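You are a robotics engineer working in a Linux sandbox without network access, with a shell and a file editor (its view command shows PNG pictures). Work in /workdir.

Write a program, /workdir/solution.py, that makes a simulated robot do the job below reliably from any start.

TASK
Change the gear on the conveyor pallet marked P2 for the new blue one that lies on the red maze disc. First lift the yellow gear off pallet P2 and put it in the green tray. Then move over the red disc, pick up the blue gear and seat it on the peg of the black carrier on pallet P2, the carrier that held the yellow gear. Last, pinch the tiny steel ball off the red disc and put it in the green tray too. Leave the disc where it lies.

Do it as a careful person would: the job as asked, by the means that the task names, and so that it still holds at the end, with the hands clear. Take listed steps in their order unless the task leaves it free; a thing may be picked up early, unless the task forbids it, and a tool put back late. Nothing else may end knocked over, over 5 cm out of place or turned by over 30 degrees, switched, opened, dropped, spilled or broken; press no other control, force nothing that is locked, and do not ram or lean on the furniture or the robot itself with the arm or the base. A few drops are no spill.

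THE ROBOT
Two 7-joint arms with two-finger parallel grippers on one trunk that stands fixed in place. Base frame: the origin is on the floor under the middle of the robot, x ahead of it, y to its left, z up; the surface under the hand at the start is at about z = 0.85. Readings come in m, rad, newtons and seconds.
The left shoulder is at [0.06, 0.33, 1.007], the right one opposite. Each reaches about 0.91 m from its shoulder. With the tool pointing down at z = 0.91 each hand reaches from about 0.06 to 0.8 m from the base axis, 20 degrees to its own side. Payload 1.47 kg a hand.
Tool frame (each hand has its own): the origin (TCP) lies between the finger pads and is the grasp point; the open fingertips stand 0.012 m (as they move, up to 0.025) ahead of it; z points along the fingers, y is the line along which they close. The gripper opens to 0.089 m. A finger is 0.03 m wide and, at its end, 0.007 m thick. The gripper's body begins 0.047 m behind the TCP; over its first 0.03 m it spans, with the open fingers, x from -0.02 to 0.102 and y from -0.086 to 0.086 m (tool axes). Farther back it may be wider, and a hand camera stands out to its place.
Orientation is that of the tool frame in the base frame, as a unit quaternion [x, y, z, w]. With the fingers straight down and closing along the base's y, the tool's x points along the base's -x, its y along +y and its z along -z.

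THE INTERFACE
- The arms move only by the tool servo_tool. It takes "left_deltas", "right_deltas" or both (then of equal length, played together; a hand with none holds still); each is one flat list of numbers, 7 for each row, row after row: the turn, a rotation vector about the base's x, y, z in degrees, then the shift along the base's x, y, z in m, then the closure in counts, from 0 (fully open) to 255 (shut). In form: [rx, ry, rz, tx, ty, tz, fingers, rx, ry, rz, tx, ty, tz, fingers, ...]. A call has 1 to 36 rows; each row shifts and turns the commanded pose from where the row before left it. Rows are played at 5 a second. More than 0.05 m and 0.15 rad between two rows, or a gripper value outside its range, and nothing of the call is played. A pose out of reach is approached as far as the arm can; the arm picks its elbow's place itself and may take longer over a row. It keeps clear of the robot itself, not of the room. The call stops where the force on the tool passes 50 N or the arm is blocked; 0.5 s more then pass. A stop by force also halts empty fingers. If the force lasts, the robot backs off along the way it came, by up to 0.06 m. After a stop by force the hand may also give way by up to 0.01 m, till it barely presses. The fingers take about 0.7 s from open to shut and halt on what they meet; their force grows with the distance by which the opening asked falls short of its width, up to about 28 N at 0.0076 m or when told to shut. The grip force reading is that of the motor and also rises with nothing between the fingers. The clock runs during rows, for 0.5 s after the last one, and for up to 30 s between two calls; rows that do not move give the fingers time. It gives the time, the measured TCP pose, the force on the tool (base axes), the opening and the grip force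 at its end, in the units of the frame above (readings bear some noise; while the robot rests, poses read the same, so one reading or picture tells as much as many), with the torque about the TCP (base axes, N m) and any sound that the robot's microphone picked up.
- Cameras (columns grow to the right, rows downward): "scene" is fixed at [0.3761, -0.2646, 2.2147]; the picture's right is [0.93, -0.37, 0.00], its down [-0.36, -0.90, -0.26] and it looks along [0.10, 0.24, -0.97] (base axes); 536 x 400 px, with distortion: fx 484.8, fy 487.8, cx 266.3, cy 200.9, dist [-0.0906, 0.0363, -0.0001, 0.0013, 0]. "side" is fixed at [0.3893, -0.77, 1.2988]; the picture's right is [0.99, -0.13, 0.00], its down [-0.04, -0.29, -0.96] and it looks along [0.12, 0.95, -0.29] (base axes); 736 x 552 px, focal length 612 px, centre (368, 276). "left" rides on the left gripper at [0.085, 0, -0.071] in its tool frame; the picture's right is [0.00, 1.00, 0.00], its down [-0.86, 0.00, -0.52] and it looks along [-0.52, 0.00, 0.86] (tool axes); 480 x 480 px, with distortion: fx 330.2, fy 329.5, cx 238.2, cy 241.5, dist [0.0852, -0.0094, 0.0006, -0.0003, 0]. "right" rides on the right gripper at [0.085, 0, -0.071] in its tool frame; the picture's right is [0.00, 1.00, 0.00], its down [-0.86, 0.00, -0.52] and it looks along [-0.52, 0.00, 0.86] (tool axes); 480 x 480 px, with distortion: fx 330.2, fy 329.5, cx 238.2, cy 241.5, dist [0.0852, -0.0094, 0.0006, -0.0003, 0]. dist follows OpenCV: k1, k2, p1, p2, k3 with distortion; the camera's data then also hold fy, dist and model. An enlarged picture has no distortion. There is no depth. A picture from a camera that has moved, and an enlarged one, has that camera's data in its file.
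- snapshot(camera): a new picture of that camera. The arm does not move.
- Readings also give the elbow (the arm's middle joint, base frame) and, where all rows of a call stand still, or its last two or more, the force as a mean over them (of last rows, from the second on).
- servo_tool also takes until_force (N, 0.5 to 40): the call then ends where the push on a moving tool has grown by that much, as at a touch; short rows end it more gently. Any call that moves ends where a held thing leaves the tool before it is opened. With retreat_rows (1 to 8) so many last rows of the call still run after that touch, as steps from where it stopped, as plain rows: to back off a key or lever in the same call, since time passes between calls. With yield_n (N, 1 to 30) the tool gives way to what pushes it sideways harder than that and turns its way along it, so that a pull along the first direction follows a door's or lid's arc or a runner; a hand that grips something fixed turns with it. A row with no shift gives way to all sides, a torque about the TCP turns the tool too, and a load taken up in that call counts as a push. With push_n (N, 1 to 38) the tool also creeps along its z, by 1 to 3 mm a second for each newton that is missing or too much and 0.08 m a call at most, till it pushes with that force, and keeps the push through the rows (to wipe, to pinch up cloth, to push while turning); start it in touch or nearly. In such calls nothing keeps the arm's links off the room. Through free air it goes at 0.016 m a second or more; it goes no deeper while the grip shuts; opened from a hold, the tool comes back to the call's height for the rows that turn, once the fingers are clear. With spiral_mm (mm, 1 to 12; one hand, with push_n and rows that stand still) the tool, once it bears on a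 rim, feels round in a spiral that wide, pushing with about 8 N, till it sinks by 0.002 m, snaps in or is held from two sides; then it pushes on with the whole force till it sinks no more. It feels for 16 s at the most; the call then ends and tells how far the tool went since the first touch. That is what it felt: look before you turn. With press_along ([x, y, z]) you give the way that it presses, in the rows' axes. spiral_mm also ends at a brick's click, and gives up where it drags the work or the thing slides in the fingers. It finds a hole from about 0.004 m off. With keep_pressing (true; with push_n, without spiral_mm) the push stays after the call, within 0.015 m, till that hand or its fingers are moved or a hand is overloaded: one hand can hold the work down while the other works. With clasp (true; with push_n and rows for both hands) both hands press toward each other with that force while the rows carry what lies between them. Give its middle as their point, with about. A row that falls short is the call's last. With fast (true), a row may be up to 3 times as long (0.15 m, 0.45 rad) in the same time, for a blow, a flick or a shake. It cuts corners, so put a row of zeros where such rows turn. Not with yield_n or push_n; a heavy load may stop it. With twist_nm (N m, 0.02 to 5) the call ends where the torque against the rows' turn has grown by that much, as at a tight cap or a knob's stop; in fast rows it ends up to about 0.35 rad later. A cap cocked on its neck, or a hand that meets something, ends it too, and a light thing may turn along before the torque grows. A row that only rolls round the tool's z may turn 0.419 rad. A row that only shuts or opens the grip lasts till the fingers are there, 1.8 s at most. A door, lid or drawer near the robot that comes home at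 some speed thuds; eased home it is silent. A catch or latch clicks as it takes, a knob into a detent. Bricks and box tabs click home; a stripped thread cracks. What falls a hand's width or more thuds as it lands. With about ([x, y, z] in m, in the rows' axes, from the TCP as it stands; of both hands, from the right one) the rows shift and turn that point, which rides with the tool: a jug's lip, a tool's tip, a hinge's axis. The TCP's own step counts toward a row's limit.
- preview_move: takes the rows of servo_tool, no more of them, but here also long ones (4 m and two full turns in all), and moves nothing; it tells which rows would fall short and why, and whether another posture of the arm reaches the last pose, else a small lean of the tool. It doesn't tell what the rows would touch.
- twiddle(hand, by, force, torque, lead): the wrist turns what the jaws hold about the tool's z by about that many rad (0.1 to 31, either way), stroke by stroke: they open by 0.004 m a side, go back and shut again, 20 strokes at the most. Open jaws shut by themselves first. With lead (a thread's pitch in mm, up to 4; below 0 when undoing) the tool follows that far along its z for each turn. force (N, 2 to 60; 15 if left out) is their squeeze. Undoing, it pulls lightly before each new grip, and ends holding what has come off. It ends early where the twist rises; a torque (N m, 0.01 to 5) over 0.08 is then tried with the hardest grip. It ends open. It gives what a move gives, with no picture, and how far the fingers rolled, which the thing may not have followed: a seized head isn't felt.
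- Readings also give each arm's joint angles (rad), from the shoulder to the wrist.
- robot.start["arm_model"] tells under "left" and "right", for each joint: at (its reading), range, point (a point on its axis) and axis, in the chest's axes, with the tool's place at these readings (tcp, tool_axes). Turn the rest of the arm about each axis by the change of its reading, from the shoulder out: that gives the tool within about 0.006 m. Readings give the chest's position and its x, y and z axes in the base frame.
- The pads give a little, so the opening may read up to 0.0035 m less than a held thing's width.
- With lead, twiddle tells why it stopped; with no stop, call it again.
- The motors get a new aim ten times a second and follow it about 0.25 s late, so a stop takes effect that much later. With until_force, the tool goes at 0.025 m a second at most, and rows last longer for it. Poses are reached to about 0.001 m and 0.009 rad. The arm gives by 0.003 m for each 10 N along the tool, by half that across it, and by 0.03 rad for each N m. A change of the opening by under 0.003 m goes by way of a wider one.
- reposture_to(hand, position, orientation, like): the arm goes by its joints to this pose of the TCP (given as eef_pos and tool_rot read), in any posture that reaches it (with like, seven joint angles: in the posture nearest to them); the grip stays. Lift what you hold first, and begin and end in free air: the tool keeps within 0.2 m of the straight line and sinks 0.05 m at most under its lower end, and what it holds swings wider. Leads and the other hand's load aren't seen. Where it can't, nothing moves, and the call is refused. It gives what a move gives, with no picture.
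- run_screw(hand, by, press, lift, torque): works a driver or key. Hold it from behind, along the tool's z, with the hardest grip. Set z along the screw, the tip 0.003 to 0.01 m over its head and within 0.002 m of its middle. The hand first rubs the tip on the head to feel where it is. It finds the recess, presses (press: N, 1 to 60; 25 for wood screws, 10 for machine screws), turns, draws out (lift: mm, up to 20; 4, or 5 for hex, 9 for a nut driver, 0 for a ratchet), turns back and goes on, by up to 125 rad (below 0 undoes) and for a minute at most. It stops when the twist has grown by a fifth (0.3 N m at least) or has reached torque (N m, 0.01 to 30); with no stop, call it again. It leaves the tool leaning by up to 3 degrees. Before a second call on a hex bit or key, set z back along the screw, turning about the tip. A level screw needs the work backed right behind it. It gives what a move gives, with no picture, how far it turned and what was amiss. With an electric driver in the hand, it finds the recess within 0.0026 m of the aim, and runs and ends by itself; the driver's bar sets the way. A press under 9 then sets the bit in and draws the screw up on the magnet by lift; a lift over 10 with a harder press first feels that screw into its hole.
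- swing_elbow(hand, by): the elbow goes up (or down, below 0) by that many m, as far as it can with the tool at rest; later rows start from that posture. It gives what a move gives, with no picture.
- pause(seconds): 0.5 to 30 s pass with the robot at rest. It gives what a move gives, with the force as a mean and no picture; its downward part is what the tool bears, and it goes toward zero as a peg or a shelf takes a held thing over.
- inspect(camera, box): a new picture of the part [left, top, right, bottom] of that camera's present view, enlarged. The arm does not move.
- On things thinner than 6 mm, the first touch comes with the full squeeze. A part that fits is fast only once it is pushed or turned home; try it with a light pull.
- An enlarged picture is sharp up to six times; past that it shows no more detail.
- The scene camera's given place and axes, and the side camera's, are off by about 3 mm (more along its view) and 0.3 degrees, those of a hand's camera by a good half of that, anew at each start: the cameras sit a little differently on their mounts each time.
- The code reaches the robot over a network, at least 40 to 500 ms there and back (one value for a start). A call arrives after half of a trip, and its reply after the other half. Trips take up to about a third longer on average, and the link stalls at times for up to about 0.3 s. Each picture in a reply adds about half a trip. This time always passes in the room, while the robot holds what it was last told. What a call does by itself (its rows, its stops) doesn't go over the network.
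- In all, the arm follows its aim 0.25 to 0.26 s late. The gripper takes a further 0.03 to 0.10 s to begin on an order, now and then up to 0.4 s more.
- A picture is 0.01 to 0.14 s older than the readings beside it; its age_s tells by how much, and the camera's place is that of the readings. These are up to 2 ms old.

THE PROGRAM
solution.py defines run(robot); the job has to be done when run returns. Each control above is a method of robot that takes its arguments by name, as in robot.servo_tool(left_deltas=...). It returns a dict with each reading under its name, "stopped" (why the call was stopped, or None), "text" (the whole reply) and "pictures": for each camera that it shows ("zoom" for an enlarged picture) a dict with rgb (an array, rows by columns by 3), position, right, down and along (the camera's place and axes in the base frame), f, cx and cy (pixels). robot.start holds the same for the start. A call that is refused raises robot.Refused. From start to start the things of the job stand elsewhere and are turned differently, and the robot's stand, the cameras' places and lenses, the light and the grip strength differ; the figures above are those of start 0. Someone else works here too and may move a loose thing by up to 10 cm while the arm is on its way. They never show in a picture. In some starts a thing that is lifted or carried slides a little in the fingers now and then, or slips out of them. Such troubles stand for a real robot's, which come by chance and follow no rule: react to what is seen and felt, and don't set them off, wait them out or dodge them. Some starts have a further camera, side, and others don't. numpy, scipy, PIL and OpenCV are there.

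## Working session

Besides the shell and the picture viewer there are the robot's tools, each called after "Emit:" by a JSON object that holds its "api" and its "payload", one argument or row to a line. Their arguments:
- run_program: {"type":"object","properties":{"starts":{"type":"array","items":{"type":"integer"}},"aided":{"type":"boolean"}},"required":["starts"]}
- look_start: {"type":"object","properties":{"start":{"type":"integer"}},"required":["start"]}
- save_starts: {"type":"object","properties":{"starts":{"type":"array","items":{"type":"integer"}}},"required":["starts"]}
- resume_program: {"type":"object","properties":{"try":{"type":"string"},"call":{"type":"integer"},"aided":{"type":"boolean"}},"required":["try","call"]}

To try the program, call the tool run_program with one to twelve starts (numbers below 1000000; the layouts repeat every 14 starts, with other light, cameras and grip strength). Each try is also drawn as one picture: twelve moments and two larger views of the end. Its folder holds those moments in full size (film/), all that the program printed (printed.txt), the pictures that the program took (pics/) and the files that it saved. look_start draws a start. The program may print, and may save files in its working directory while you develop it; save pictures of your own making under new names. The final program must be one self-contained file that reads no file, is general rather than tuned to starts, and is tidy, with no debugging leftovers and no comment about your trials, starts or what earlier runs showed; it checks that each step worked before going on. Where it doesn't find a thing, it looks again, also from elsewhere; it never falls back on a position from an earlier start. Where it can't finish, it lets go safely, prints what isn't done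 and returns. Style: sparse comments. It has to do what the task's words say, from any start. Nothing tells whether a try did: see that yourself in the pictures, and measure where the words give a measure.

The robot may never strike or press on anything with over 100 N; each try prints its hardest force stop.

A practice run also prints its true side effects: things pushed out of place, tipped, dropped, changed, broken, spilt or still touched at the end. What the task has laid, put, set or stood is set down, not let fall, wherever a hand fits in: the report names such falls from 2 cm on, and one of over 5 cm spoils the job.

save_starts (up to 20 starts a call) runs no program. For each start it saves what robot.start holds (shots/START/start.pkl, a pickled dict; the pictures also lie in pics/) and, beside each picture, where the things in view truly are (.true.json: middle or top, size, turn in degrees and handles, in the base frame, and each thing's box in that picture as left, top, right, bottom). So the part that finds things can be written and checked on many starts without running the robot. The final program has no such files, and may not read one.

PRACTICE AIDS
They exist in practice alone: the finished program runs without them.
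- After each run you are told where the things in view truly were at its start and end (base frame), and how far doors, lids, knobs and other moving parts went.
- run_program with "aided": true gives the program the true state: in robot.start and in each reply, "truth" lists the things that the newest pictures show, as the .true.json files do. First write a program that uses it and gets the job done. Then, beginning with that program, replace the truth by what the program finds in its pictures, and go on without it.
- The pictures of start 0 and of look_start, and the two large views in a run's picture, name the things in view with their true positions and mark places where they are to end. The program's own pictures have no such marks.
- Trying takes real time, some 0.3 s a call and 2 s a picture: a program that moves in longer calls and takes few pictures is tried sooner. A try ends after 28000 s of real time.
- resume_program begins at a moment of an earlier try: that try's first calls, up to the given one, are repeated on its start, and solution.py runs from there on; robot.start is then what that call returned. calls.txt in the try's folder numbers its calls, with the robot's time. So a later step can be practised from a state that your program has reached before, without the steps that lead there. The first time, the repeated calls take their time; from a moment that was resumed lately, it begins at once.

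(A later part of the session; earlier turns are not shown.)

```bash
cd /workdir; cat dev/p1_vision.py
```

```text
"""Swap the yellow gear on pallet P2 for the blue one, then clear the steel ball into the green tray."""
from collections import namedtuple

import cv2
import numpy as np
from scipy.ndimage import map_coordinates
from scipy.optimize import least_squares
from scipy.spatial.transform import Rotation

UP = np.array([0.0, 0.0, 1.0])
BENCH = 0.85
CONVEYOR_ABOVE_BENCH = 0.16
WORKSPACE = ((0.45, 0.05), 0.6)
BALL_RADIUS = 0.004
PEG_RADIUS, PEG_HEIGHT = 0.009, 0.02
PIN_OFFSET, PIN_RADIUS, PIN_HEIGHT = 0.048, 0.005, 0.016
PALLET_HALF_WIDTH, STOP_LEVER_REACH = 0.085, 0.14
TRAY_FLOOR, TRAY_WALL = 0.004, 0.008


class Trouble(Exception):
    """A step did not work; it may be tried again."""


def wrap(degrees, period=360.0):
    return (degrees + period / 2) % period - period / 2


def heading(degrees):
    return np.array([np.cos(np.radians(degrees)), np.sin(np.radians(degrees)), 0.0])


def azimuth(vector):
    return np.degrees(np.arctan2(vector[1], vector[0]))


def yawed(degrees):
    return np.column_stack([heading(degrees), heading(degrees + 90), UP])


def apart(a, b):
    return float(np.hypot(a[0] - b[0], a[1] - b[1]))


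def spread(items, count):
    return items[::max(1, int(np.ceil(len(items) / count)))]


# ---------------------------------------------------------------- the things

class Part:
    """A prism: `outline` is the signed distance to its plan, `tint` how much a pixel has its colour."""

    def __init__(self, name, outline, height, tint, levels, teeth=0):
        self.name, self.outline, self.height = name, outline, height
        self.tint, self.levels, self.teeth = tint, levels, teeth
        turns = np.linspace(0, 2 * np.pi, 216, endpoint=False)
        ways = np.column_stack([np.cos(turns), np.sin(turns)])
        steps = np.arange(0, 0.15, 0.0001)
        reach = steps[(outline(ways[:, :1] * steps, ways[:, 1:] * steps) > 0).argmax(1)]
        self.radius = reach.max()
        self.rims = np.array([np.column_stack([ways * reach[:, None], np.full(len(ways), z)])
                              for z in (-height / 2, height / 2)])


def gear_outline(teeth, root, tip):
    phase = np.linspace(0, 0.5, 51)
    profile = root + (tip - root) * np.interp(phase, np.linspace(0, 0.5, 6), [1, 0.97, 0.7, 0.27, 0.02, 0])
    flank = 1 / np.hypot(1, np.gradient(profile, phase * 2 * np.pi / teeth) / profile)

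    def outline(x, y):
        at = np.abs(wrap(np.arctan2(y, x) * teeth / (2 * np.pi), 1.0))
        return (np.hypot(x, y) - np.interp(at, phase, profile)) * np.interp(at, phase, flank)
    return outline


def box_outline(x, y, half_x, half_y, corner=0.0):
    dx, dy = np.abs(x) - half_x + corner, np.abs(y) - half_y + corner
    return np.hypot(np.maximum(dx, 0), np.maximum(dy, 0)) + np.minimum(np.maximum(dx, dy), 0) - corner


def carrier_outline(x, y):
    return np.minimum(box_outline(x, y, 0.04, 0.0295), box_outline(x, y, 0.062, 0.0155))


def yellowness(r, g, b):
    return (2 * g - r - b - 4 * np.maximum(g - r, 0)) / (r + 25)


def blueness(r, g, b):
    return (b - r) / (b + 25)


def greenness(r, g, b):
    return (g - np.maximum(r, b)) / (g + 25)


def redness(r, g, b):
    return (r - g - np.abs(g - b)) / (r + 25)


def darkness(r, g, b):
    return 1 - g / np.percentile(g, 85)


YELLOW = Part("yellow gear", gear_outline(9, 0.035, 0.0419), 0.037, yellowness, (0.08, 0.18, 0.35), teeth=9)
BLUE = Part("blue gear", gear_outline(12, 0.0278, 0.0337), 0.037, blueness, (0.12, 0.25, 0.4), teeth=12)
TRAY = Part("green tray", lambda x, y: box_outline(x, y, 0.104, 0.074, 0.015), 0.07, greenness, (0.08, 0.18))
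DISC = Part("red disc", lambda x, y: np.hypot(x, y) - 0.1, 0.024, redness, (0.07, 0.25))
BALL = Part("steel ball", lambda x, y: np.hypot(x, y) - BALL_RADIUS, 2 * BALL_RADIUS, None, ())
CARRIER = Part("carrier", carrier_outline, 0.005, darkness, (0.25, 0.45))


class Thing(namedtuple("Thing", "part centre axes support")):
    """A part in its place; `support` is the share of its outline that the picture bore out."""

    @property
    def yaw(self):
        return azimuth(self.axes[:, 0])

    @property
    def lean(self):
        return np.degrees(np.arccos(min(1.0, abs(self.axes[2, 2]))))

    @property
    def half_height(self):
        lean = np.radians(self.lean)
        return self.part.height / 2 * np.cos(lean) + self.part.radius * np.sin(lean)

    @property
    def foot(self):
        return self.centre[2] - self.half_height

    @property
    def top(self):
        return self.centre[2] + self.half_height

    def outside(self, points):
        local = (np.asarray(points) - self.centre) @ self.axes
        return self.part.outline(local[..., 0], local[..., 1])


# ---------------------------------------------------------------- seeing

class View:
    """A picture, freed of any green cast, with its camera model."""

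    def __init__(self, picture, shift=0.0):
        rgb = np.array(picture["rgb"], np.float32)
        pixels = rgb[::4, ::4].reshape(-1, 3)
        grey = pixels[(np.ptp(pixels, axis=1) < 0.35 * pixels.max(1)) & (pixels.max(1) > 50) & (pixels.max(1) < 245)]
        if len(grey) > 0.1 * len(pixels):
            rgb[..., 1] *= np.median((grey[:, 0] + grey[:, 2]) / (2 * grey[:, 1]))
        self.rgb = rgb
        self.position = np.asarray(picture["position"], float) + shift
        self.axes = np.column_stack([picture[name] for name in ("right", "down", "along")])
        self.f = picture["f"]
        self.matrix = np.array([[self.f, 0, picture["cx"]], [0, picture.get("fy", self.f), picture["cy"]], [0, 0, 1.0]])
        self.dist = np.asarray(picture.get("dist", np.zeros(5)), float)

    def project(self, points):
        local = (np.asarray(points) - self.position) @ self.axes
        x, y = local[..., 0] / local[..., 2], local[..., 1] / local[..., 2]
        k1, k2, p1, p2, k3 = self.dist
        r2 = np.minimum(x * x + y * y, 2.0)
        gain = 1 + r2 * (k1 + r2 * (k2 + r2 * k3))
        bent = np.stack([x * gain + 2 * p1 * x * y + p2 * (r2 + 2 * x * x),
                         y * gain + p1 * (r2 + 2 * y * y) + 2 * p2 * x * y], -1)
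        return bent * np.diag(self.matrix)[:2] + self.matrix[:2, 2]

    def rays(self, pixels):
        flat = cv2.undistortPoints(np.asarray(pixels, float).reshape(-1, 1, 2), self.matrix, self.dist)[:, 0]
        rays = np.column_stack([flat, np.ones(len(flat))]) @ self.axes.T
        return rays / np.linalg.norm(rays, axis=1, keepdims=True)

    def on_level(self, pixels, z):
        rays = self.rays(pixels)
        return self.position + rays * ((z - self.position[2]) / np.minimum(rays[:, 2:], -1e-3))

    def scale(self, point):
        """Pixels per metre at a point."""
        return self.f / np.linalg.norm(point - self.position)

    def sees(self, pixels, border=2):
        return np.all((pixels >= border) & (pixels <= np.array(self.rgb.shape[1::-1]) - 1 - border), axis=-1)

    def sample(self, pixels, image=None):
        image = self.rgb if image is None else image
        at = [pixels[..., 1], pixels[..., 0]]
        return np.stack([map_coordinates(image[..., c], at, order=1, mode="nearest")
                         for c in range(image.shape[2])], -1)

    def tint(self, part):
        return part.tint(*cv2.split(cv2.GaussianBlur(self.rgb, (0, 0), 0.7)))

    def blobs(self, part):
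        """The outer contours of the patches that have the part's colour."""
        tint, found = self.tint(part), []
        for level in part.levels:
            mask = cv2.morphologyEx((tint > level).astype(np.uint8), cv2.MORPH_CLOSE, np.ones((3, 3), np.uint8))
            contours, family = cv2.findContours(mask, cv2.RETR_CCOMP, cv2.CHAIN_APPROX_NONE)
            found += [c[:, 0].astype(float) for i, c in enumerate(contours) if len(c) > 30 and family[0, i, 3] < 0]
        return found

    def silhouette(self, part, centre, axes):
        rims = np.clip(self.project(centre + part.rims @ axes.T), -2000, 2000)
        rims = np.round(rims * 16).astype(np.int32)
        mask = np.zeros(self.rgb.shape[:2], np.uint8)
        walls = np.stack([rims[0], rims[1], np.roll(rims[1], 1, 0), np.roll(rims[0], 1, 0)], 1)
        for polygon in [*rims, *walls]:
            cv2.fillPoly(mask, [polygon], 1, shift=4)
        contours = cv2.findContours(mask, cv2.RETR_EXTERNAL, cv2.CHAIN_APPROX_NONE)[0]
        return max(contours, key=len)[:, 0].astype(float) if contours else np.zeros((0, 2))

    def edges(self, part, contour, reach=3):
        """Sharp colour edges beside a contour that have more of the part's colour on their inside."""
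        tangent = np.roll(contour, -3, 0) - np.roll(contour, 3, 0)
        outward = tangent[:, ::-1] * [-1, 1] / (np.linalg.norm(tangent, axis=1, keepdims=True) + 1e-9)
        steps = np.arange(-reach - 1, reach + 1.1, 0.5)
        colours = self.sample(contour[:, None] + steps[:, None] * outward[:, None])
        slope = np.linalg.norm(colours[:, 2:] - colours[:, :-2], axis=2)
        steps, peak = steps[1:-1], slope.max(1)
        at = steps[slope.argmax(1)]
        weight = np.maximum(slope - 0.5 * peak[:, None], 0) * (np.abs(steps - at[:, None]) < 1.6) + 1e-9
        edge = contour + outward * (weight @ steps / weight.sum(1))[:, None]
        tint = self.tint(part)[..., None]
        inner, outer = (self.sample(edge + 2 * side * outward, tint)[:, 0] for side in (-1, 1))
        sharp = (peak > np.maximum(8, 2.5 * slope.min(1))) & (np.abs(at) < reach)
        return edge[sharp & (inner - outer > 0.4 * part.levels[0]) & self.sees(contour, 4)]


def graze(part, centre, axes, origin, rays):
    """By how far each ray misses the part: 0 on its silhouette."""
    start, way = (origin - centre) @ axes, rays @ axes
    nearest = -way @ start
    faces = (np.array([[-0.5], [0.5]]) * part.height - start[2]) / np.where(abs(way[:, 2]) < 1e-6, 1e-6, way[:, 2])
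    ends = np.clip(faces, nearest - 1.3 * part.radius, nearest + 1.3 * part.radius)
    points = start + np.linspace(ends[0], ends[1], 9)[..., None] * way
    miss = part.outline(points[..., 0], points[..., 1])
    beyond = np.abs(points[..., 2]) - part.height / 2
    miss = np.where(beyond > 1e-6, np.maximum(miss, beyond), miss)
    return miss.min(0)


def fit(part, view, edge, centre, axes, free, softness):
    """Fit the part's silhouette to edge pixels; `free` picks from shifts x, y, z and turns about its own axes."""
    rays, scale = view.rays(spread(edge, 300)), view.scale(centre)

    def place(values):
        change = np.zeros(6)
        change[list(free)] = values
        return centre + change[:3], axes @ Rotation.from_rotvec(change[3:] / part.radius).as_matrix()

    solved = least_squares(lambda values: graze(part, *place(values), view.position, rays) * scale,
                           np.zeros(len(free)), loss="cauchy", f_scale=softness, x_scale=0.001, max_nfev=25)
    return place(solved.x)


def refine(part, view, centre, axes, free):
    """The part's place in a view, starting from a rough one; None if its colour is not there."""
    size = part.radius * view.scale(centre)
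    edge = np.vstack([view.edges(part, contour) for contour in view.blobs(part)] + [np.zeros((0, 2))])
    if len(edge):
        edge = edge[np.abs(graze(part, centre, axes, view.position, view.rays(edge))) < 0.35 * min(part.radius, 0.06)]
    if len(edge) < 15:
        return None
    if part.teeth:
        rays = view.rays(spread(edge, 150))
        starts = [fit(part, view, spread(edge, 100), centre, axes @ yawed(turn), (0, 1, 5), max(1.0, 0.04 * size))
                  for turn in np.arange(3) * 120.0 / part.teeth]
        centre, axes = min(starts, key=lambda s: np.minimum(abs(graze(part, *s, view.position, rays)), 0.003).sum())
    centre, axes = fit(part, view, edge, centre, axes, free, max(1.0, 0.02 * size))
    for reach in (max(2, min(5, size / 15)), 2):
        contour = view.silhouette(part, centre, axes)
        edge = view.edges(part, contour, reach) if len(contour) > 30 else []
        if len(edge) < 15:
            return None
        centre, axes = fit(part, view, edge, centre, axes, free, 0.6)
    contour = view.silhouette(part, centre, axes).astype(np.float32)
    if len(contour) < 30:
        return None
    miss = np.abs([cv2.pointPolygonTest(contour, point, True) for point in edge.tolist()])
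    return Thing(part, centre, axes, np.sum(miss < max(0.9, 0.011 * size)) / len(contour))


def rough_places(part, view, lowest, highest):
    """Where patches of the part's colour and size lie, for a middle between two heights."""
    places = []
    for contour in view.blobs(part):
        (x, y), radius = cv2.minEnclosingCircle(contour.astype(np.float32))
        ray = view.rays([[x, y]])[0]
        size = np.arccos(np.clip(view.rays(contour) @ ray, -1, 1)).max()
        z = np.clip(view.position[2] + ray[2] * part.radius / np.sin(size), lowest, highest)
        centre = view.on_level([[x, y]], z)[0]
        if not 0.6 < size * np.linalg.norm(centre - view.position) / part.radius < 1.45:
            continue
        rim = view.on_level(contour, z + part.height / 2)
        middle, sides, turn = cv2.minAreaRect((rim[:, :2] * 1000).astype(np.float32))
        if not part.teeth:
            centre = np.array([middle[0] / 1000, middle[1] / 1000, z])
        if all(apart(centre, other) > 0.1 * part.radius for other, _ in places):
            places.append((centre, yawed(turn + 90 * (sides[0] < sides[1]))))
    return places


def detect(part, view, lowest, highest, near=None, within=np.inf, guess=None):
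    """The best-fitting flat-lying part in a view, or None."""
    places = [] if guess is None else [(guess.centre, yawed(guess.yaw))]
    places += [place for place in rough_places(part, view, lowest, highest)
               if near is None or apart(place[0], near) < within]
    best = None
    for centre, axes in places:
        close_up = part.radius * view.scale(centre) > 35 and highest > lowest
        thing = refine(part, view, centre, axes, (0, 1, 2, 5) if close_up else (0, 1, 5))
        if thing and (best is None or thing.support > best.support):
            best = thing
        if best and best.support > 0.8:
            break
    return best


def carrier_direction(view, seat):
    """The heading of the carrier's dark ears, which stand out from under a gear on it."""
    turns = np.radians(np.arange(0, 360, 3.0))
    ring = np.stack([np.cos(turns), np.sin(turns), 0 * turns], -1)
    bright = view.sample(view.project(seat + np.linspace(0.052, 0.06, 5)[:, None, None] * ring)).max(-1)
    dark = np.maximum(0.7 * np.percentile(bright, 70) - bright, 0).sum(0)
    return np.degrees(np.angle(dark @ np.exp(2j * turns))) / 2


def fingertip_errors(view, position, axes, width):
    """How far along the closing axis each open fingertip appears from where it is; nan if it is not clear."""
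    shifts = np.arange(-0.007, 0.00701, 0.0001)
    found = []
    for side in (-1, 1):
        tip = np.array([[x, side * (width / 2 + 0.001), 0.012] for x in np.linspace(-0.009, 0.009, 15)])
        pixels = view.project(position + (tip + shifts[:, None, None] * [0, 1, 0]) @ axes.T)
        shade = np.log(view.sample(pixels).mean(-1) + 20)
        step = side * np.median(shade[:-6] - shade[6:], axis=1)
        found.append(shifts[3 + step.argmax()] if step.max() > 0.15 else np.nan)
    return found
```

```bash
cd /workdir; cat dev/p2_more.py dev/p3_motion.py
```

```text
def tumbled_places(part, view, near):
    """The likeliest poses of a gear that may lie any way up."""
    turns = np.array([[turn, lean, phase * 90 / part.teeth] for lean in range(10, 91, 10) for phase in range(4)
                      for turn in np.arange(0, 360, 12 / np.sin(np.radians(lean)))])
    turns = Rotation.from_euler("ZYZ", turns, degrees=True).as_matrix()
    places, tried = [], []
    for contour in view.blobs(part):
        middle = view.rays([cv2.minEnclosingCircle(contour.astype(np.float32))[0]])[0]
        size = np.arccos(np.clip(view.rays(contour) @ middle, -1, 1)).max()
        centre = view.position + middle * 1.06 * part.radius / np.sin(size)
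        edge = view.edges(part, contour)
        if len(edge) < 30 or centre[2] < BENCH - 0.04 or apart(centre, near) > 0.25:
            continue
        if any(np.linalg.norm(centre - other) < 0.01 for other in tried):
            continue
        tried.append(centre)
        rays = view.rays(spread(edge, 80))

        def misfit(place):
            return np.minimum(abs(graze(part, *place, view.position, rays)), 0.003).mean()

        starts = sorted(((centre, axes) for axes in turns), key=misfit)[:8]
        fitted = [fit(part, view, spread(edge, 80), *start, range(6), 1.5) for start in starts]
        places += [(misfit(place), place) for place in fitted]
    return [place for _, place in sorted(places, key=lambda entry: entry[0])[:4]]


def see_gear(view, known):
    """A gear at rest near where it was known to be; after a fall it may lean or stand on its teeth."""
    part = known.part
    flat = detect(part, view, BENCH + 0.015, BENCH + 0.22, known.centre, 0.25, known)
    if flat and flat.support > 0.68:
        return flat
    places = [(known.centre, known.axes)] + tumbled_places(part, view, known.centre)
    gears = [refine(part, view, *place, range(6)) for place in places]
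    gears = [gear for gear in gears if gear and gear.lean > 5 and gear.support > (flat.support + 0.08 if flat else 0)]
    if not gears:
        return flat
    gear = max(gears, key=lambda gear: gear.support)
    return gear if gear.axes[2, 2] > 0 else gear._replace(axes=gear.axes * [1, -1, -1])


def see_held_gear(view, known):
    gear = refine(known.part, view, known.centre, known.axes, range(6))
    return gear if gear and gear.support > 0.45 else None


def see_disc(view, known):
    """The disc, from the rim round its red patches."""
    level = known.top
    gap = max(3, int(0.012 * view.scale(known.centre)))
    mask = cv2.morphologyEx((view.tint(DISC) > 0.12).astype(np.uint8), cv2.MORPH_CLOSE, np.ones((gap, gap), np.uint8))
    contours = cv2.findContours(mask, cv2.RETR_EXTERNAL, cv2.CHAIN_APPROX_NONE)[0]
    if not contours:
        return None
    contour = max(contours, key=cv2.contourArea)[:, 0].astype(float)
    contour = contour[view.sees(contour)]
    if len(contour) < 60:
        return None
    rim = view.on_level(spread(contour, 200), level)[:, :2]
    fitted = least_squares(lambda c: np.linalg.norm(rim - c, axis=1) - DISC.radius + 0.002, rim.mean(0), loss="cauchy", f_scale=0.003)
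    on_rim = rim[np.abs(fitted.fun) < 0.005] - fitted.x
    support = len(set(azimuth(on_rim.T) // 10)) / 36
    return Thing(DISC, np.array([*fitted.x, known.centre[2]]), known.axes, support)


def ball_scores(view, centres):
    """For a grid of places, how much a ball's circle there stands out, by being pale and by having a round outline."""
    pixels, turns = view.project(centres), np.arange(0, 360, 15)
    size = BALL_RADIUS * view.f / ((centres - view.position) @ view.axes[:, 2:])

    def ring(image, share):
        circles = [(pixels + share * size * heading(turn)[:2]).astype(np.float32) for turn in turns]
        return np.array([cv2.remap(image, circle, None, cv2.INTER_LINEAR, borderMode=cv2.BORDER_REPLICATE)
                         for circle in circles])

    pale = np.log(cv2.GaussianBlur(view.rgb.min(2), (0, 0), 0.6) + 20)
    contrast = np.sort(np.clip(ring(pale, 0.7) - ring(pale, 1.3), -0.1, 0.7), axis=0)[3:14].mean(0)

    shades = np.log(cv2.GaussianBlur(view.rgb, (0, 0), max(0.7, 0.08 * size.mean())) + 20)
    slope = (np.gradient(shades, axis=1) + 1j * np.gradient(shades, axis=0)) * size.mean()
    grain = (slope ** 2).mean(2) / ((np.abs(slope) ** 2).mean(2) + 0.15 ** 2)
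    grain = np.dstack([grain.real, grain.imag]).astype(np.float32)
    radial = np.array([heading(2 * turn)[:2] for turn in turns])
    outline, wider = (np.einsum("tijk,tk->ij", ring(grain, share), radial) / len(turns) for share in (0.97, 1.35))
    return (contrast + outline - 0.7 * np.maximum(wider, 0)) * view.sees(pixels, 6)


def peak(scores, places):
    """The middle of the highest peak, and its height."""
    top = np.unravel_index(scores.argmax(), scores.shape)
    crest = (scores >= 0.92 * scores[top]) & (np.linalg.norm(places - places[top], axis=-1) < BALL_RADIUS)
    return places[crest].mean(0), scores[top]


# ---------------------------------------------------------------- the cell and the arms

OPEN = 0.089
ROOM_TO_TRAVEL = 0.025
HOVER = 0.055
CAMERA = np.array([0.085, 0.0, -0.071])
SHOULDER = np.array([0.06, 0.33, 1.007])


class Pose(namedtuple("Pose", "position axes")):
    """A frame, or a stack of frames."""

    def raised(self, height):
        return Pose(self.position + np.multiply.outer(height, UP), self.axes)

    def backed(self, distance):
        """A tool pose moved upward in the plane between its fingers."""
        way = UP - self.axes[:, 1] * self.axes[2, 1]
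        return Pose(self.position + distance * way / np.linalg.norm(way), self.axes)

    def carry(self, points):
        return self.position[..., None, :] + points @ np.swapaxes(self.axes, -1, -2)

    def then(self, inner):
        return Pose(self.position + (self.axes @ inner.position[..., None])[..., 0], self.axes @ inner.axes)

    def inverse(self):
        return Pose(-self.position @ self.axes, self.axes.T)

    def pick(self, index):
        return Pose(self.position[index], self.axes[index])


def stack(poses):
    return Pose(*(np.array(column) for column in zip(*poses)))


def frame(thing):
    return Pose(thing.centre, thing.axes)


def turn_between(a, b):
    return np.degrees(Rotation.from_matrix(a @ np.swapaxes(b, -1, -2)).magnitude())


def tool_axes(turn, tilt):
    """Fingers down, leaning by `tilt` toward the heading `turn`, which is the camera's side."""
    cos, sin = np.cos(np.radians(tilt)), np.sin(np.radians(tilt))
    return yawed(turn) @ np.array([[cos, 0, sin], [0, -1, 0], [sin, 0, -cos]])


def tool_turn(axes):
    return np.degrees(np.arctan2(axes[..., 0, 1], -axes[..., 1, 1]))


def fingertip(width):
    """How far ahead of the TCP the fingers end at an opening."""
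    return np.sqrt(0.055 ** 2 - (width / 2 - 0.009) ** 2) - 0.03


def gripper_hull(width):
    """Points on the gripper's outside, in the tool frame."""
    side = [(0, 0), (0.007, 0), (0.014, 0.01), (0.014, 0.02), (0.015, 0.03), (0.018, 0.04), (0.027, 0.048),
            (0.036, 0.056), (0.045, 0.064), (0.048, 0.075)]
    points = [(x, sign * (width / 2 + out), fingertip(width) - back)
              for out, back in side for sign in (-1, 1) for x in (-0.015, 0, 0.015)]
    for back, near, far, half in ((0.044, -0.025, 0.025, 0.052), (0.062, 0.075, 0.111, 0.02), (0.08, -0.059, -0.03, 0.018),
                                  (0.08, -0.03, 0.03, 0.052), (0.12, -0.059, 0.111, 0.02), (0.18, -0.05, 0.05, 0.05)):
        points += [(x, y, -back) for x in np.linspace(near, far, 4) for y in np.linspace(-half, half, 1 + int(half * 130))]
    return np.array(points)


def corner_gap(beside, above):
    return box_outline(np.maximum(beside + 1, 0), np.maximum(above + 1, 0), 1, 1)


class Cell(dict):
    """What stands where, by part."""

    @property
    def seat(self):
        return self[CARRIER].centre + UP * CARRIER.height / 2

    @property
    def inward(self):
        """The level direction from the conveyor toward the robot."""
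        across = self[CARRIER].axes[:, 1]
        return -across * np.sign(across @ self.seat)

    def off_conveyor(self, points):
        return (points - self.seat) @ self.inward

    def on_bench(self, alongs, outs):
        """Points on the bench, so far from the disc along the conveyor and away from it."""
        middle = self[DISC].centre * [1, 1, 0] + UP * BENCH
        left = np.cross(self.inward, UP)
        return [middle + along * left + out * self.inward for along in alongs for out in outs]

    def note_fall(self, part, point):
        """Expect a thing that fell from a point on whatever lies below."""
        if self.off_conveyor(point) < PALLET_HALF_WIDTH:
            ground = self.seat[2]
        else:
            ground = self[DISC].top if self[DISC].outside(point) < 0 else BENCH
        self[part] = Thing(part, np.array([*point[:2], ground + part.height / 2]), yawed(0), 0)

    def ball_places(self, middle, radius, step):
        """A grid of places where the ball could rest, and how far a pale spot can be trusted at each."""
        x, y = np.mgrid[-radius:radius:step, -radius:radius:step]
        places = np.stack([middle[0] + x, middle[1] + y, np.full_like(x, BENCH + BALL_RADIUS)], -1)
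        off_disc, off_tray = self[DISC].outside(places), self[TRAY].outside(places)
        trust = 1.0 * (self.off_conveyor(places) > STOP_LEVER_REACH) * (np.minimum(off_disc, off_tray) > 0.008)
        on_disc, in_tray = off_disc < 0.002, off_tray < -TRAY_WALL
        places[on_disc, 2], trust[on_disc] = self[DISC].top + BALL_RADIUS, 0.55
        places[in_tray, 2], trust[in_tray] = BENCH + TRAY_FLOOR + BALL_RADIUS, 1.0
        return places, trust * (np.hypot(x, y) < radius)

    def clearance(self, points, without=None):
        """The least distance from each set of points to the things around."""
        z = points[..., 2]
        from_shoulder = np.hypot(points[..., 0] - SHOULDER[0], np.abs(points[..., 1]) - SHOULDER[1])
        gaps = [z - BENCH, corner_gap(from_shoulder - 0.1, z - SHOULDER[2] - 0.1)]
        for part, thing in self.items():
            if part is not without:
                beside = thing.outside(points)
                beside = np.abs(beside + TRAY_WALL / 2) - TRAY_WALL / 2 if part is TRAY else beside
                gaps.append(corner_gap(beside, np.abs((points - thing.centre) @ thing.axes[:, 2]) - part.height / 2))
        if CARRIER in self:
            along, out = (points - self.seat) @ self[CARRIER].axes[:, 0], self.off_conveyor(points)
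            above = z - self.seat[2]
            gaps.append(corner_gap(np.hypot(along, out) - PEG_RADIUS, above - PEG_HEIGHT))
            gaps.append(corner_gap(np.hypot(np.abs(along) - PIN_OFFSET, out) - PIN_RADIUS, above - PIN_HEIGHT))
            gaps.append(corner_gap(out - PALLET_HALF_WIDTH, above + 0.004 - 0.02 * (np.abs(along) > 0.12)))
            gaps.append(np.maximum(corner_gap(out - STOP_LEVER_REACH, above + 0.004), 0.007))
        return np.min(gaps, axis=(0, -1))


class Arm:
    """One arm with its gripper and camera. `load` is the held part, with the tool's pose in its frame."""

    def __init__(self, robot, name, readings, cell):
        self.robot, self.name, self.readings, self.cell = robot, name, readings, cell
        self.side = 1 if name == "left" else -1
        self.shoulder = SHOULDER * [1, self.side, 1]
        self.closure, self.load, self.parked = 0, None, False
        self.fingertip_errors, self.dead_ends = [], []

    @property
    def pose(self):
        return Pose(np.array(self.readings[f"{self.name}_eef_pos"]),
                    Rotation.from_quat(self.readings[f"{self.name}_tool_rot"]).as_matrix())

    @property
    def width(self):
        return self.readings[f"{self.name}_gripper_width"]

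    def view_of(self, picture):
        """A picture of this hand's camera, less the mounting error that the fingertips have shown."""
        one, other = np.median(self.fingertip_errors or [(0.0, 0.0)], axis=0)
        return View(picture, np.multiply(picture["along"], 1.1 * (other - one)) - self.pose.axes[:, 1] * (one + other) / 2)

    def look(self):
        picture = self.robot.snapshot(camera=self.name)["pictures"][self.name]
        if self.width > OPEN - 0.002:
            errors = fingertip_errors(View(picture), *self.pose, self.width)
            if np.isfinite(errors).all():
                self.fingertip_errors.append(errors)
        return self.view_of(picture)

    def look_closely(self, view, target, radius):
        """An enlarged picture of what lies within `radius` of a point of the present view."""
        size = view.rgb.shape[0]
        half = int(np.clip(radius * view.scale(target), size / 12, size / 2))
        x, y = np.clip(view.project(target), half, size - half).astype(int).tolist()
        reply = self.robot.inspect(camera=self.name, box=[x - half, y - half, x + half, y + half])
        return self.view_of(reply["pictures"]["zoom"])

    def bearing(self, position):
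        return azimuth((position - self.shoulder).T)

    def strain(self, poses):
        """How awkward tool poses are for the arm; infinite where it cannot take them."""
        down = poses.axes[..., 2]
        arm = poses.position - 0.247 * down - self.shoulder
        across = arm - down * np.sum(arm * down, -1, keepdims=True)
        wrist = arm - 0.076 * across / np.linalg.norm(across, axis=-1, keepdims=True)
        span = np.linalg.norm(wrist, axis=-1)
        bearing = self.bearing(poses.position)
        roll = wrap(tool_turn(poses.axes) - bearing)
        lean = (down[..., 0] + 1j * down[..., 1]) * np.exp(-1j * np.radians(bearing))
        forearm = np.arccos(np.clip((0.035 + span ** 2) / (0.702 * span), -1, 1)) - np.arcsin(wrist[..., 2] / span)
        bend = 78 - np.degrees(forearm + np.arcsin(lean.real))
        cost = ((np.maximum(span - 0.58, 0) / 0.03) ** 2 + (np.maximum(0.26 - span, 0) / 0.05) ** 2 + (roll / 100) ** 2
                + (lean.imag / 0.3) ** 2 + (np.maximum(20 - bend, 0) / 12) ** 2)
        return np.where((span > 0.636) | (span < 0.17) | (np.abs(roll) > 150) | (down[..., 2] > -0.54), np.inf, cost)

    def rate(self, poses, hull, without=None, lift=True):
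        """The cost of each pose: strain, also where the hand lifts off it, and nearness of the hull to things."""
        cost = self.strain(poses)
        if lift:
            height = np.clip(BENCH + CONVEYOR_ABOVE_BENCH - poses.position[:, 2], HOVER, 0.1)
            cost = np.maximum(cost, self.strain(poses.raised(height)))
        for pose in self.dead_ends:
            cost += 3 * (np.linalg.norm(poses.position - pose.position, axis=1) < 0.04) * (turn_between(poses.axes, pose.axes) < 15)
        possible = np.isfinite(cost)
        if possible.any():
            gap = self.cell.clearance(poses.pick(possible).carry(hull), without)
            cost[possible] += np.where(gap < 0.003, np.inf, (np.maximum(0.013 - gap, 0) / 0.004) ** 2)
        return cost

    def choose(self, poses, hull, without=None, like=None):
        """The best of some poses; `like` is one to keep to unless another is clearly better."""
        cost = self.rate(poses, hull, without)
        if like is not None:
            cost += np.minimum(turn_between(poses.axes, like.axes) / 8, 3)
            cost += np.minimum(np.linalg.norm(poses.position - like.position, axis=1) / 0.008, 3)
        if not np.isfinite(cost.min()):
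            raise Trouble(f"the {self.name} hand has no way in")
        return poses.pick(cost.argmin())

    def held(self):
        return Thing(self.load.part, *self.pose.then(self.load.hold.inverse()), 0)

    def hull(self):
        points = gripper_hull(self.width)
        if self.load:
            points = np.vstack([points, self.load.hold.inverse().carry(self.load.part.rims[:, ::9].reshape(-1, 3))])
        return points

    def play(self, poses, **options):
        """Run through tool poses, one a row; tells why the arm stopped early, if it did."""
        rows, last = [], self.pose
        for pose in poses:
            turn = Rotation.from_matrix(pose.axes @ last.axes.T).as_rotvec(degrees=True)
            rows.append([*turn, *(pose.position - last.position), self.closure])
            last = pose
        for first in range(0, len(rows), 36):
            deltas = {f"{self.name}_deltas": np.ravel(rows[first:first + 36]).tolist()}
            self.readings.update(self.robot.servo_tool(**deltas, **options))
            if self.readings["stopped"]:
                break
        return self.readings["stopped"]

    def path(self, start, goal, step):
        """Poses from start to goal that swing round the shoulder and unwind the wrist."""
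        ends = []
        for pose in (start, goal):
            bearing, turn = self.bearing(pose.position), tool_turn(pose.axes)
            roll = wrap(turn - bearing)
            if abs(roll) > 150:
                joint = self.side * np.degrees(self.readings[f"{self.name}_joint angles"][6])
                roll = joint + wrap(roll - joint)
            ends.append([bearing, apart(pose.position, self.shoulder), pose.position[2], bearing + roll,
                         *Rotation.from_matrix(yawed(-turn) @ pose.axes @ tool_axes(0, 0).T).as_rotvec()])
        swing, out, rise, turn, *lean = np.diff(ends, axis=0)[0]
        length = np.linalg.norm([np.radians(swing) * max(ends[0][1], ends[1][1]), out, rise])
        count = int(max(length / step, np.hypot(turn, np.degrees(np.linalg.norm(lean))) / 7.5)) + 1
        return [Pose(self.shoulder * [1, 1, 0] + radius * heading(bearing) + z * UP,
                     yawed(turn) @ Rotation.from_rotvec(lean).as_matrix() @ tool_axes(0, 0))
                for bearing, radius, z, turn, *lean in np.linspace(*ends, count + 1)[1:]]

    def follow(self, poses):
        stopped = self.play(poses)
        self.check_load()
        if stopped:
            raise Trouble(f"the {self.name} arm was stopped: {stopped}")

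    def travel(self, goal):
        """Go to a pose by the lowest way that clears everything."""
        hull, step = self.hull(), 0.025 if self.load else 0.04

        def clear_above(pose):
            heights = np.arange(0, 0.25, 0.005)
            gaps = self.cell.clearance(pose.carry(hull) + heights[:, None, None] * UP)
            return pose.raised(heights[np.argmax(gaps >= ROOM_TO_TRAVEL)])

        start = self.pose
        leave, arrive = clear_above(start), clear_above(goal)
        heights = leave.position[2], arrive.position[2]
        for level in min(heights) + np.arange(0, 0.3, 0.02):
            high = [pose.raised(max(0, level - z)) for pose, z in zip((leave, arrive), heights)]
            if self.cell.clearance(stack(self.path(*high, 0.01)).carry(hull)).min() > 0.8 * ROOM_TO_TRAVEL:
                break
        self.parked = False
        corners = [start] + [high[0]] * bool(high[0].position[2] > start.position[2])
        corners += [high[1]] * bool(high[1].position[2] > goal.position[2]) + [goal]
        self.follow([pose for a, b in zip(corners, corners[1:]) for pose in self.path(a, b, step) + [b]])
        self.check_arrival(goal)

    def check_arrival(self, goal):
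        if np.linalg.norm(self.pose.position - goal.position) > 0.01:
            raise self.blocked(goal, "fell short")

    def blocked(self, goal, reason):
        """Note a pose that could not be taken, so that the next try goes another way."""
        self.dead_ends.append(goal)
        return Trouble(f"the {self.name} hand {reason}")

    def settle(self, goal, tolerance):
        """Correct a small error until the hand stands over the goal."""
        for _ in range(3):
            if apart(self.pose.position, goal.position) > tolerance:
                self.follow(self.path(self.pose, goal, 0.01))

    def lower(self, goal, force, step=0.004):
        """Go down toward a pose until something is touched; tells whether that happened."""
        touched = self.play(self.path(self.pose, goal, step), until_force=force)
        self.check_load()
        if not touched:
            self.check_arrival(goal)
        return bool(touched)

    def line_up(self, goal, tolerance=0.0012):
        """Come down to a pose in two stages, so that the second makes up for the first one's drift."""
        for stage in (goal.raised(0.012), goal):
            if self.pose.position[2] > stage.position[2] + 0.003 and self.lower(stage, 6):
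                raise self.blocked(goal, "met something on its way down")
        self.settle(goal, tolerance)

    def feel_for_hole(self):
        self.play([self.pose] * 3, push_n=8, spiral_mm=6, press_along=[0, 0, -1])
        self.check_load()

    def rise(self, height):
        """Go straight up, gently, and stop where something holds the hand back."""
        goal = self.pose.raised(height)
        caught = self.play(self.path(self.pose, goal, 0.005), until_force=20)
        self.check_load()
        if caught:
            raise Trouble(f"the {self.name} hand was held back")

    def set_fingers(self, width):
        closure = round(np.interp(width, [0, 0.006, 0.019, 0.037, 0.054, 0.072, OPEN], [255, 240, 200, 150, 100, 50, 0]))
        if closure != self.closure:
            self.closure = closure
            self.play([self.pose])

    def let_go(self, width):
        """Open the fingers round a thing that stands, and leave it."""
        thing, self.load = self.held(), None
        self.cell[thing.part] = thing
        self.set_fingers(width)
        self.rise(thing.part.height)

    def check_load(self):
        if self.load and self.width < 0.4 * self.load.part.radius:
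            part, self.load = self.load.part, None
            self.cell.note_fall(part, self.pose.position)
            raise Trouble(f"the {part.name} slipped out of the {self.name} hand")

    def park(self):
        if not self.parked:
            self.travel(Pose(self.shoulder + [0.14, 0.25 * self.side, 0.2], tool_axes(60 * self.side, 0)))
            self.parked = True
```

```bash
cd /workdir; sed -n 1,330p dev/p4_job.py
```

```text
# ---------------------------------------------------------------- holding things

Load = namedtuple("Load", "part hold")
OTHER_FACE = Pose(np.zeros(3), np.diag([1.0, -1.0, -1.0]))
STEEPEST_FLAT_HOLD = 55


def opening(part):
    return min(OPEN, 2 * part.radius + (0.016 if part.teeth else 0.014))


def fingertip_hull(width):
    """The hull of a gripper whose fingertips may touch what lies under them."""
    return np.minimum(gripper_hull(width), [1, 1, fingertip(width) - 0.013])


def grip_hull(part):
    return gripper_hull(opening(part)) if part.teeth else fingertip_hull(opening(part))


def grip_tilts(part):
    return (0, 12, 22, 30, 38, 48, 60, 75, 90) if part.teeth else (0,)


def holds(part, tilt):
    """Tool poses in a part's frame; on a gear, those in which the pads bear squarely on its teeth."""
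    tip = fingertip(2 * part.radius)
    if part is BALL:
        return stack([Pose(UP * (tip - BALL_RADIUS), tool_axes(turn, 0)) for turn in range(0, 360, 10)])
    cos, sin = np.cos(np.radians(tilt)), np.sin(np.radians(tilt))
    height = 0.01 + tip * cos + 0.015 * sin - part.height / 2
    off_palm = max(0, part.radius * sin + (part.height / 2 - height) * cos - 0.04)
    pitch = 360 / part.teeth
    turns = np.arange(0, 360, pitch / 2) if part.teeth % 2 else np.arange(pitch / 2, 360, pitch)
    poses = [Pose(UP * height - off_palm * axes[:, 2], axes) for axes in (tool_axes(turn + 90, tilt) for turn in turns)]
    return stack(poses + [OTHER_FACE.then(pose) for pose in poses])


def hold_on(thing, tool):
    """The load that a thing makes in a tool, with the face toward the hand's camera as its top."""
    hold = frame(thing).inverse().then(tool)
    return Load(thing.part, hold if hold.axes[2, 0] > hold.axes[2, 2] else OTHER_FACE.then(hold))


def placings(load, spots):
    """Tool poses that have a load at one of the spots, turned any way: flat, or leaning so that it settles flat."""
    part, hold = load
    tilt = np.arccos(np.clip(-hold.axes[2, 2], -1, 1))
    if tilt > np.radians(STEEPEST_FLAT_HOLD):
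        axes = Rotation.from_rotvec(np.cross(UP, hold.axes[:, 2]) / np.sin(tilt) * (tilt - np.radians(45))).as_matrix()
        hold = Pose(UP * (Thing(part, 0, axes, 0).half_height - part.height / 2), axes).then(hold)
    if not len(spots):
        raise Trouble(f"there is no room for the {part.name}")
    return stack([Pose(spot, yawed(turn)) for spot in spots for turn in range(0, 360, 10)]).then(hold)


def alike(a, b):
    return np.linalg.norm(a.position - b.position) < 0.008 and turn_between(a.axes, b.axes) < 6


# ---------------------------------------------------------------- the job

ATTEMPTS = 8


class Job:
    def __init__(self, robot):
        self.robot, self.cell = robot, Cell()
        readings = dict(robot.start)
        self.arms = [Arm(robot, name, readings, self.cell) for name in ("left", "right")]
        self.placed, self.false_balls = set(), []

    def call_on(self, arm):
        """Clear the way for one arm, or for none."""
        for other in self.arms:
            if other is not arm:
                other.park()
        return arm

    # ---- finding

    def overview(self, parts):
        """Get rough places from the fixed cameras, with the arms out of the way; tells whether all were found."""
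        self.call_on(None)
        for camera in ("scene", "side"):
            if parts and camera in self.robot.start["pictures"]:
                view = View(self.robot.snapshot(camera=camera)["pictures"][camera])
                parts = [part for part in parts if not self.see_roughly(part, view)]
        return not parts

    def see_roughly(self, part, view):
        def at_level(level):
            return detect(part, view, level + part.height / 2, level + part.height / 2, *WORKSPACE)

        if part.teeth and CARRIER in self.cell:
            thing = at_level(self.cell.seat[2])
            if thing is None or self.cell.off_conveyor(thing.centre) > STOP_LEVER_REACH:
                thing = at_level(BENCH + 0.01)
        else:
            thing = at_level(BENCH + {YELLOW: CONVEYOR_ABOVE_BENCH, BLUE: DISC.height}.get(part, 0))
        if thing:
            self.cell[part] = thing
        return bool(thing)

    def viewpoint(self, arms, target, distance, like=None):
        """An arm and a pose from which its camera sees a target clear of the fingers and what they hold."""
        options = []
        for arm in arms:
            off_axis = np.radians(12 if arm.load else 27)
            aim = CAMERA + distance * np.array([-np.sin(off_axis), 0, np.cos(off_axis)])
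            turns, tilts = np.mgrid[-90:91:15, 4:45:8].reshape(2, -1)
            axes = np.array([tool_axes(arm.bearing(target) + turn, tilt) for turn, tilt in zip(turns, tilts)])
            if like is None:
                cost = ((tilts - np.degrees(off_axis)) / 15) ** 2
            else:
                axes = np.vstack([axes, [like]])
                cost = turn_between(axes, like) / 10
            poses = Pose(target - axes @ aim, axes)
            cost += arm.rate(poses, arm.hull(), lift=False) + 2 * arm.parked
            options.append((cost.min(), arm, poses.pick(cost.argmin())))
        cost, arm, pose = min(options, key=lambda option: option[0])
        if not np.isfinite(cost):
            raise Trouble("no hand can get a view of the place")
        return arm, pose

    def look_at(self, target, distance, arms=None, like=None):
        arm, pose = self.viewpoint(arms or self.arms, target, distance, like)
        self.call_on(arm).travel(pose)
        if not arm.load:
            arm.set_fingers(OPEN)
        return arm, arm.look()

    def see(self, part, view):
        """Update a part's place from a hand's picture; tells whether it is there."""
        known = self.cell[part]
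        if part.teeth:
            thing = see_gear(view, known)
        elif part is DISC:
            thing = see_disc(view, known)
        else:
            thing = detect(part, view, known.centre[2], known.centre[2], known.centre, 0.25, known)
        if thing is None or thing.support < (0.5 if part.teeth else 0.2):
            return False
        self.cell[part] = thing
        return True

    def find(self, part):
        """Look at a part from close by, searching for it if it is not where it was."""
        distance = 0.14 + 1.9 * part.radius
        for search in (lambda: part in self.cell, lambda: self.overview([part]), lambda: self.sweep(part)):
            if search():
                view = self.look_at(self.cell[part].centre, distance)[1]
                if self.see(part, view):
                    return view
        raise Trouble(f"the {part.name} is not to be seen")

    def sweep(self, part):
        """Search the bench and the conveyor's near side with the hands' cameras."""
        return any(self.see_roughly(part, self.look_at(np.array([x, y, BENCH + 0.08]), 0.42)[1])
                   for x, y in ((0.55, -0.1), (0.5, 0.2), (0.45, 0.45), (0.35, 0.05), (0.4, -0.35)))

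    def find_with(self, arm, part, distance, like=None):
        """Look for the tray or the carrier past what the hand holds."""
        for farther in (0, 0.05, 0.12):
            view = self.look_at(self.cell[part].centre, distance + farther, [arm], like)[1]
            self.see_load(arm, view)
            if self.see(part, view):
                return
        raise Trouble(f"the {part.name} is not to be seen")

    def see_load(self, arm, view):
        """Measure how a gear lies in the fingers; it may have slid."""
        gear = arm.load.part.teeth and see_held_gear(view, arm.held())
        if gear:
            arm.load = hold_on(gear, arm.pose)

    def check_tray(self, arm, view):
        """Make sure from right above that the tray still stands where it was measured from farther off."""
        known = self.cell[TRAY]
        if self.see(TRAY, view) and apart(self.cell[TRAY].centre, known.centre) < 0.01:
            self.cell[TRAY] = known
            return
        self.find_with(arm, TRAY, 0.34)
        if YELLOW in self.placed:
            self.find_with(arm, YELLOW, 0.26)

    def see_ball(self, arm, view, radius, least):
        """Update the ball's place from an enlarged picture of where it should be; tells whether it is there."""
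        known = self.cell[BALL].centre
        places, trust = self.cell.ball_places(known, radius, 0.0004)
        centre, score = peak(ball_scores(arm.look_closely(view, known, radius + 0.015), places) * trust, places)
        if score > least:
            self.cell[BALL] = Thing(BALL, centre, yawed(0), score)
        return score > least

    def scan_for_ball(self, middle):
        """Look at an area from several sides: glare and screws under the disc's cover do not agree between them."""
        places, trust = self.cell.ball_places(middle, 0.11, 0.0007)
        for miss in self.false_balls:
            trust[np.linalg.norm(places - miss, axis=-1) < 0.006] *= 0.8
        arm, scores = self.viewpoint(self.arms, middle, 0.24)[0], []
        for turn, tilt in ((0, 27), (-70, 8), (0, 4), (70, 8), (35, 20), (-35, 36)):
            view = self.look_at(middle, 0.24, [arm], tool_axes(arm.bearing(middle) + turn, tilt))[1]
            scores.append(cv2.dilate(ball_scores(arm.look_closely(view, middle, 0.115), places), np.ones((5, 5))))
            if len(scores) > 2:
                centre, score = peak(np.sort(scores, axis=0)[-2:].mean(0) * trust, places)
                if score > 0.5:
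                    break
        return Thing(BALL, centre, yawed(0), score)

    def find_ball(self):
        """Look where the ball was last; else search the disc, the tray and the bench, nearest first."""
        if BALL in self.cell and self.see_ball(*self.look_at(self.cell[BALL].centre, 0.22), 0.03, 0.42):
            return
        self.find(DISC)
        disc, tray = self.cell[DISC], self.cell[TRAY]
        last = self.cell.pop(BALL, disc).centre
        areas = [disc.centre + UP * DISC.height / 2, tray.centre - UP * TRAY.height / 2]
        areas += [spot for spot in self.cell.on_bench(np.arange(-0.45, 0.61, 0.15), (0.05, -0.08)) if abs(spot[1]) < 0.55]
        found = []
        for area in sorted(areas, key=lambda area: apart(area, last)):
            found.append(self.scan_for_ball(area))
            if found[-1].support > 0.4:
                break
        ball = max(found, key=lambda ball: ball.support)
        if ball.support < 0.28:
            raise Trouble("the steel ball is not to be seen")
        self.cell[BALL] = ball

    # ---- planning

    def tray_spots(self, part, alongs, acrosses):
        z = TRAY_FLOOR + (part.height - TRAY.height) / 2
        return frame(self.cell[TRAY]).carry(np.array([[x, y, z] for x in alongs for y in acrosses]))

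    def goals(self, part):
        """Where a part's middle may end."""
        if part is BLUE:
            return [self.cell.seat + UP * BLUE.height / 2]
        if part is YELLOW:
            return self.tray_spots(YELLOW, np.linspace(-0.036, 0.036, 9), (-0.01, 0, 0.01))
        return [spot for spot in self.tray_spots(BALL, np.arange(-0.07, 0.071, 0.005), (-0.024, -0.012, 0, 0.012, 0.024))
                if apart(spot, self.cell[YELLOW].centre) > YELLOW.radius + 0.018]

    def resting_places(self, part):
        """Free places on the bench, in line with the disc."""
        spots = self.cell.on_bench(np.arange(-0.3, 0.31, 0.04), (0, -0.04))
        return [spot + UP * part.height / 2 for spot in spots
                if all(thing.outside(spot) > part.radius + 0.015 for other, thing in self.cell.items() if other is not part)]

    def plan(self, part):
        """The arm and tilt with which to take a part, and a place on the bench if it has to change hands or grip."""
        ways = [(arm, tilt) for arm in self.arms for tilt in grip_tilts(part)]
        hull, grips = grip_hull(part), {tilt: holds(part, tilt) for tilt in grip_tilts(part)}

        def taking(place):
            return np.array([arm.rate(place.then(grips[tilt]), hull, part).min() + ((tilt - 22) / 25) ** 2
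                             for arm, tilt in ways])

        def leaving(spots, wanted):
            return np.array([arm.rate(placings(Load(part, grips[tilt].pick(0)), spots), hull, part).min() if want else np.inf
                             for (arm, tilt), want in zip(ways, wanted)])

        first = taking(frame(self.cell[part]))
        last = leaving(self.goals(part), [tilt < STEEPEST_FLAT_HOLD for _, tilt in ways])
        options = [(first + last, 0.0, None)]
        if (first + last).min() > 8:
            options += [(first + leaving([spot], np.isfinite(first)), 4 + (taking(Pose(spot, yawed(0))) + last).min(), spot)
                        for spot in self.resting_places(part)]
        costs, rest, spot = min(options, key=lambda option: option[0].min() + option[1])
        return (*ways[costs.argmin()], spot) if np.isfinite(costs.min() + rest) else None

    # ---- handling

    def home_in(self, arm, aim, height):
        """Hover over the pose that `aim` gives, until a picture from there bears it out."""
        goal = aim(None, None)
        for _ in range(5):
            arm.travel(goal.backed(height))
            goal, before = aim(arm.look(), goal), goal
            if alike(goal, before):
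                return goal
        raise Trouble("the goal does not stay put")

    def take_gear(self, arm, part, tilt):
        def aim(view, like):
            if view and not self.see(part, view):
                raise arm.blocked(like, f"does not see the {part.name} under it")
            return arm.choose(frame(self.cell[part]).then(holds(part, tilt)), grip_hull(part), part, like)

        above = self.cell[part].half_height + 0.0155
        self.call_on(arm).set_fingers(OPEN)
        grasp = self.home_in(arm, aim, above + 0.021)
        arm.line_up(grasp.backed(above), 0.003)
        grasp, before = aim(arm.look(), grasp), grasp
        if not alike(grasp, before):
            raise Trouble(f"the {part.name} has moved")
        arm.set_fingers(opening(part))
        arm.settle(grasp.backed(above), 0.0012)
        if arm.lower(grasp, 6) and arm.pose.position[2] > grasp.position[2] + 0.005:
            raise arm.blocked(grasp, f"came down on the {part.name}")
        arm.set_fingers(0)
        if abs(arm.width - 1.9 * part.radius) > 0.008:
            raise arm.blocked(grasp, f"missed the {part.name}")
        arm.load = hold_on(self.cell.pop(part), arm.pose)
        arm.rise(PEG_HEIGHT + 0.01)

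    def take_ball(self, arm):
        def doubt(pinch, reason):
            self.false_balls.append(self.cell.pop(BALL).centre)
            return arm.blocked(pinch, reason)

        def aim(view, like):
            if view and not self.see_ball(arm, view, 0.007, 0.28):
                raise doubt(like, "does not see the steel ball under it")
            return arm.choose(frame(self.cell[BALL]).then(holds(BALL, 0)), grip_hull(BALL), BALL, like)

        self.call_on(arm).set_fingers(opening(BALL))
        pinch = self.home_in(arm, aim, 0.035)
        arm.line_up(pinch.raised(0.014), 0.0012)
        if not arm.lower(pinch.raised(-0.01), 3, 0.002) or arm.pose.position[2] > pinch.position[2] + 0.006:
            raise arm.blocked(pinch, "did not come down beside the steel ball")
        arm.set_fingers(0)
        if abs(arm.width - 2 * BALL_RADIUS) > BALL_RADIUS:
            raise doubt(pinch, "missed the steel ball")
        del self.cell[BALL]
        arm.load = Load(BALL, holds(BALL, 0).pick(0))
        arm.rise(0.015)
```

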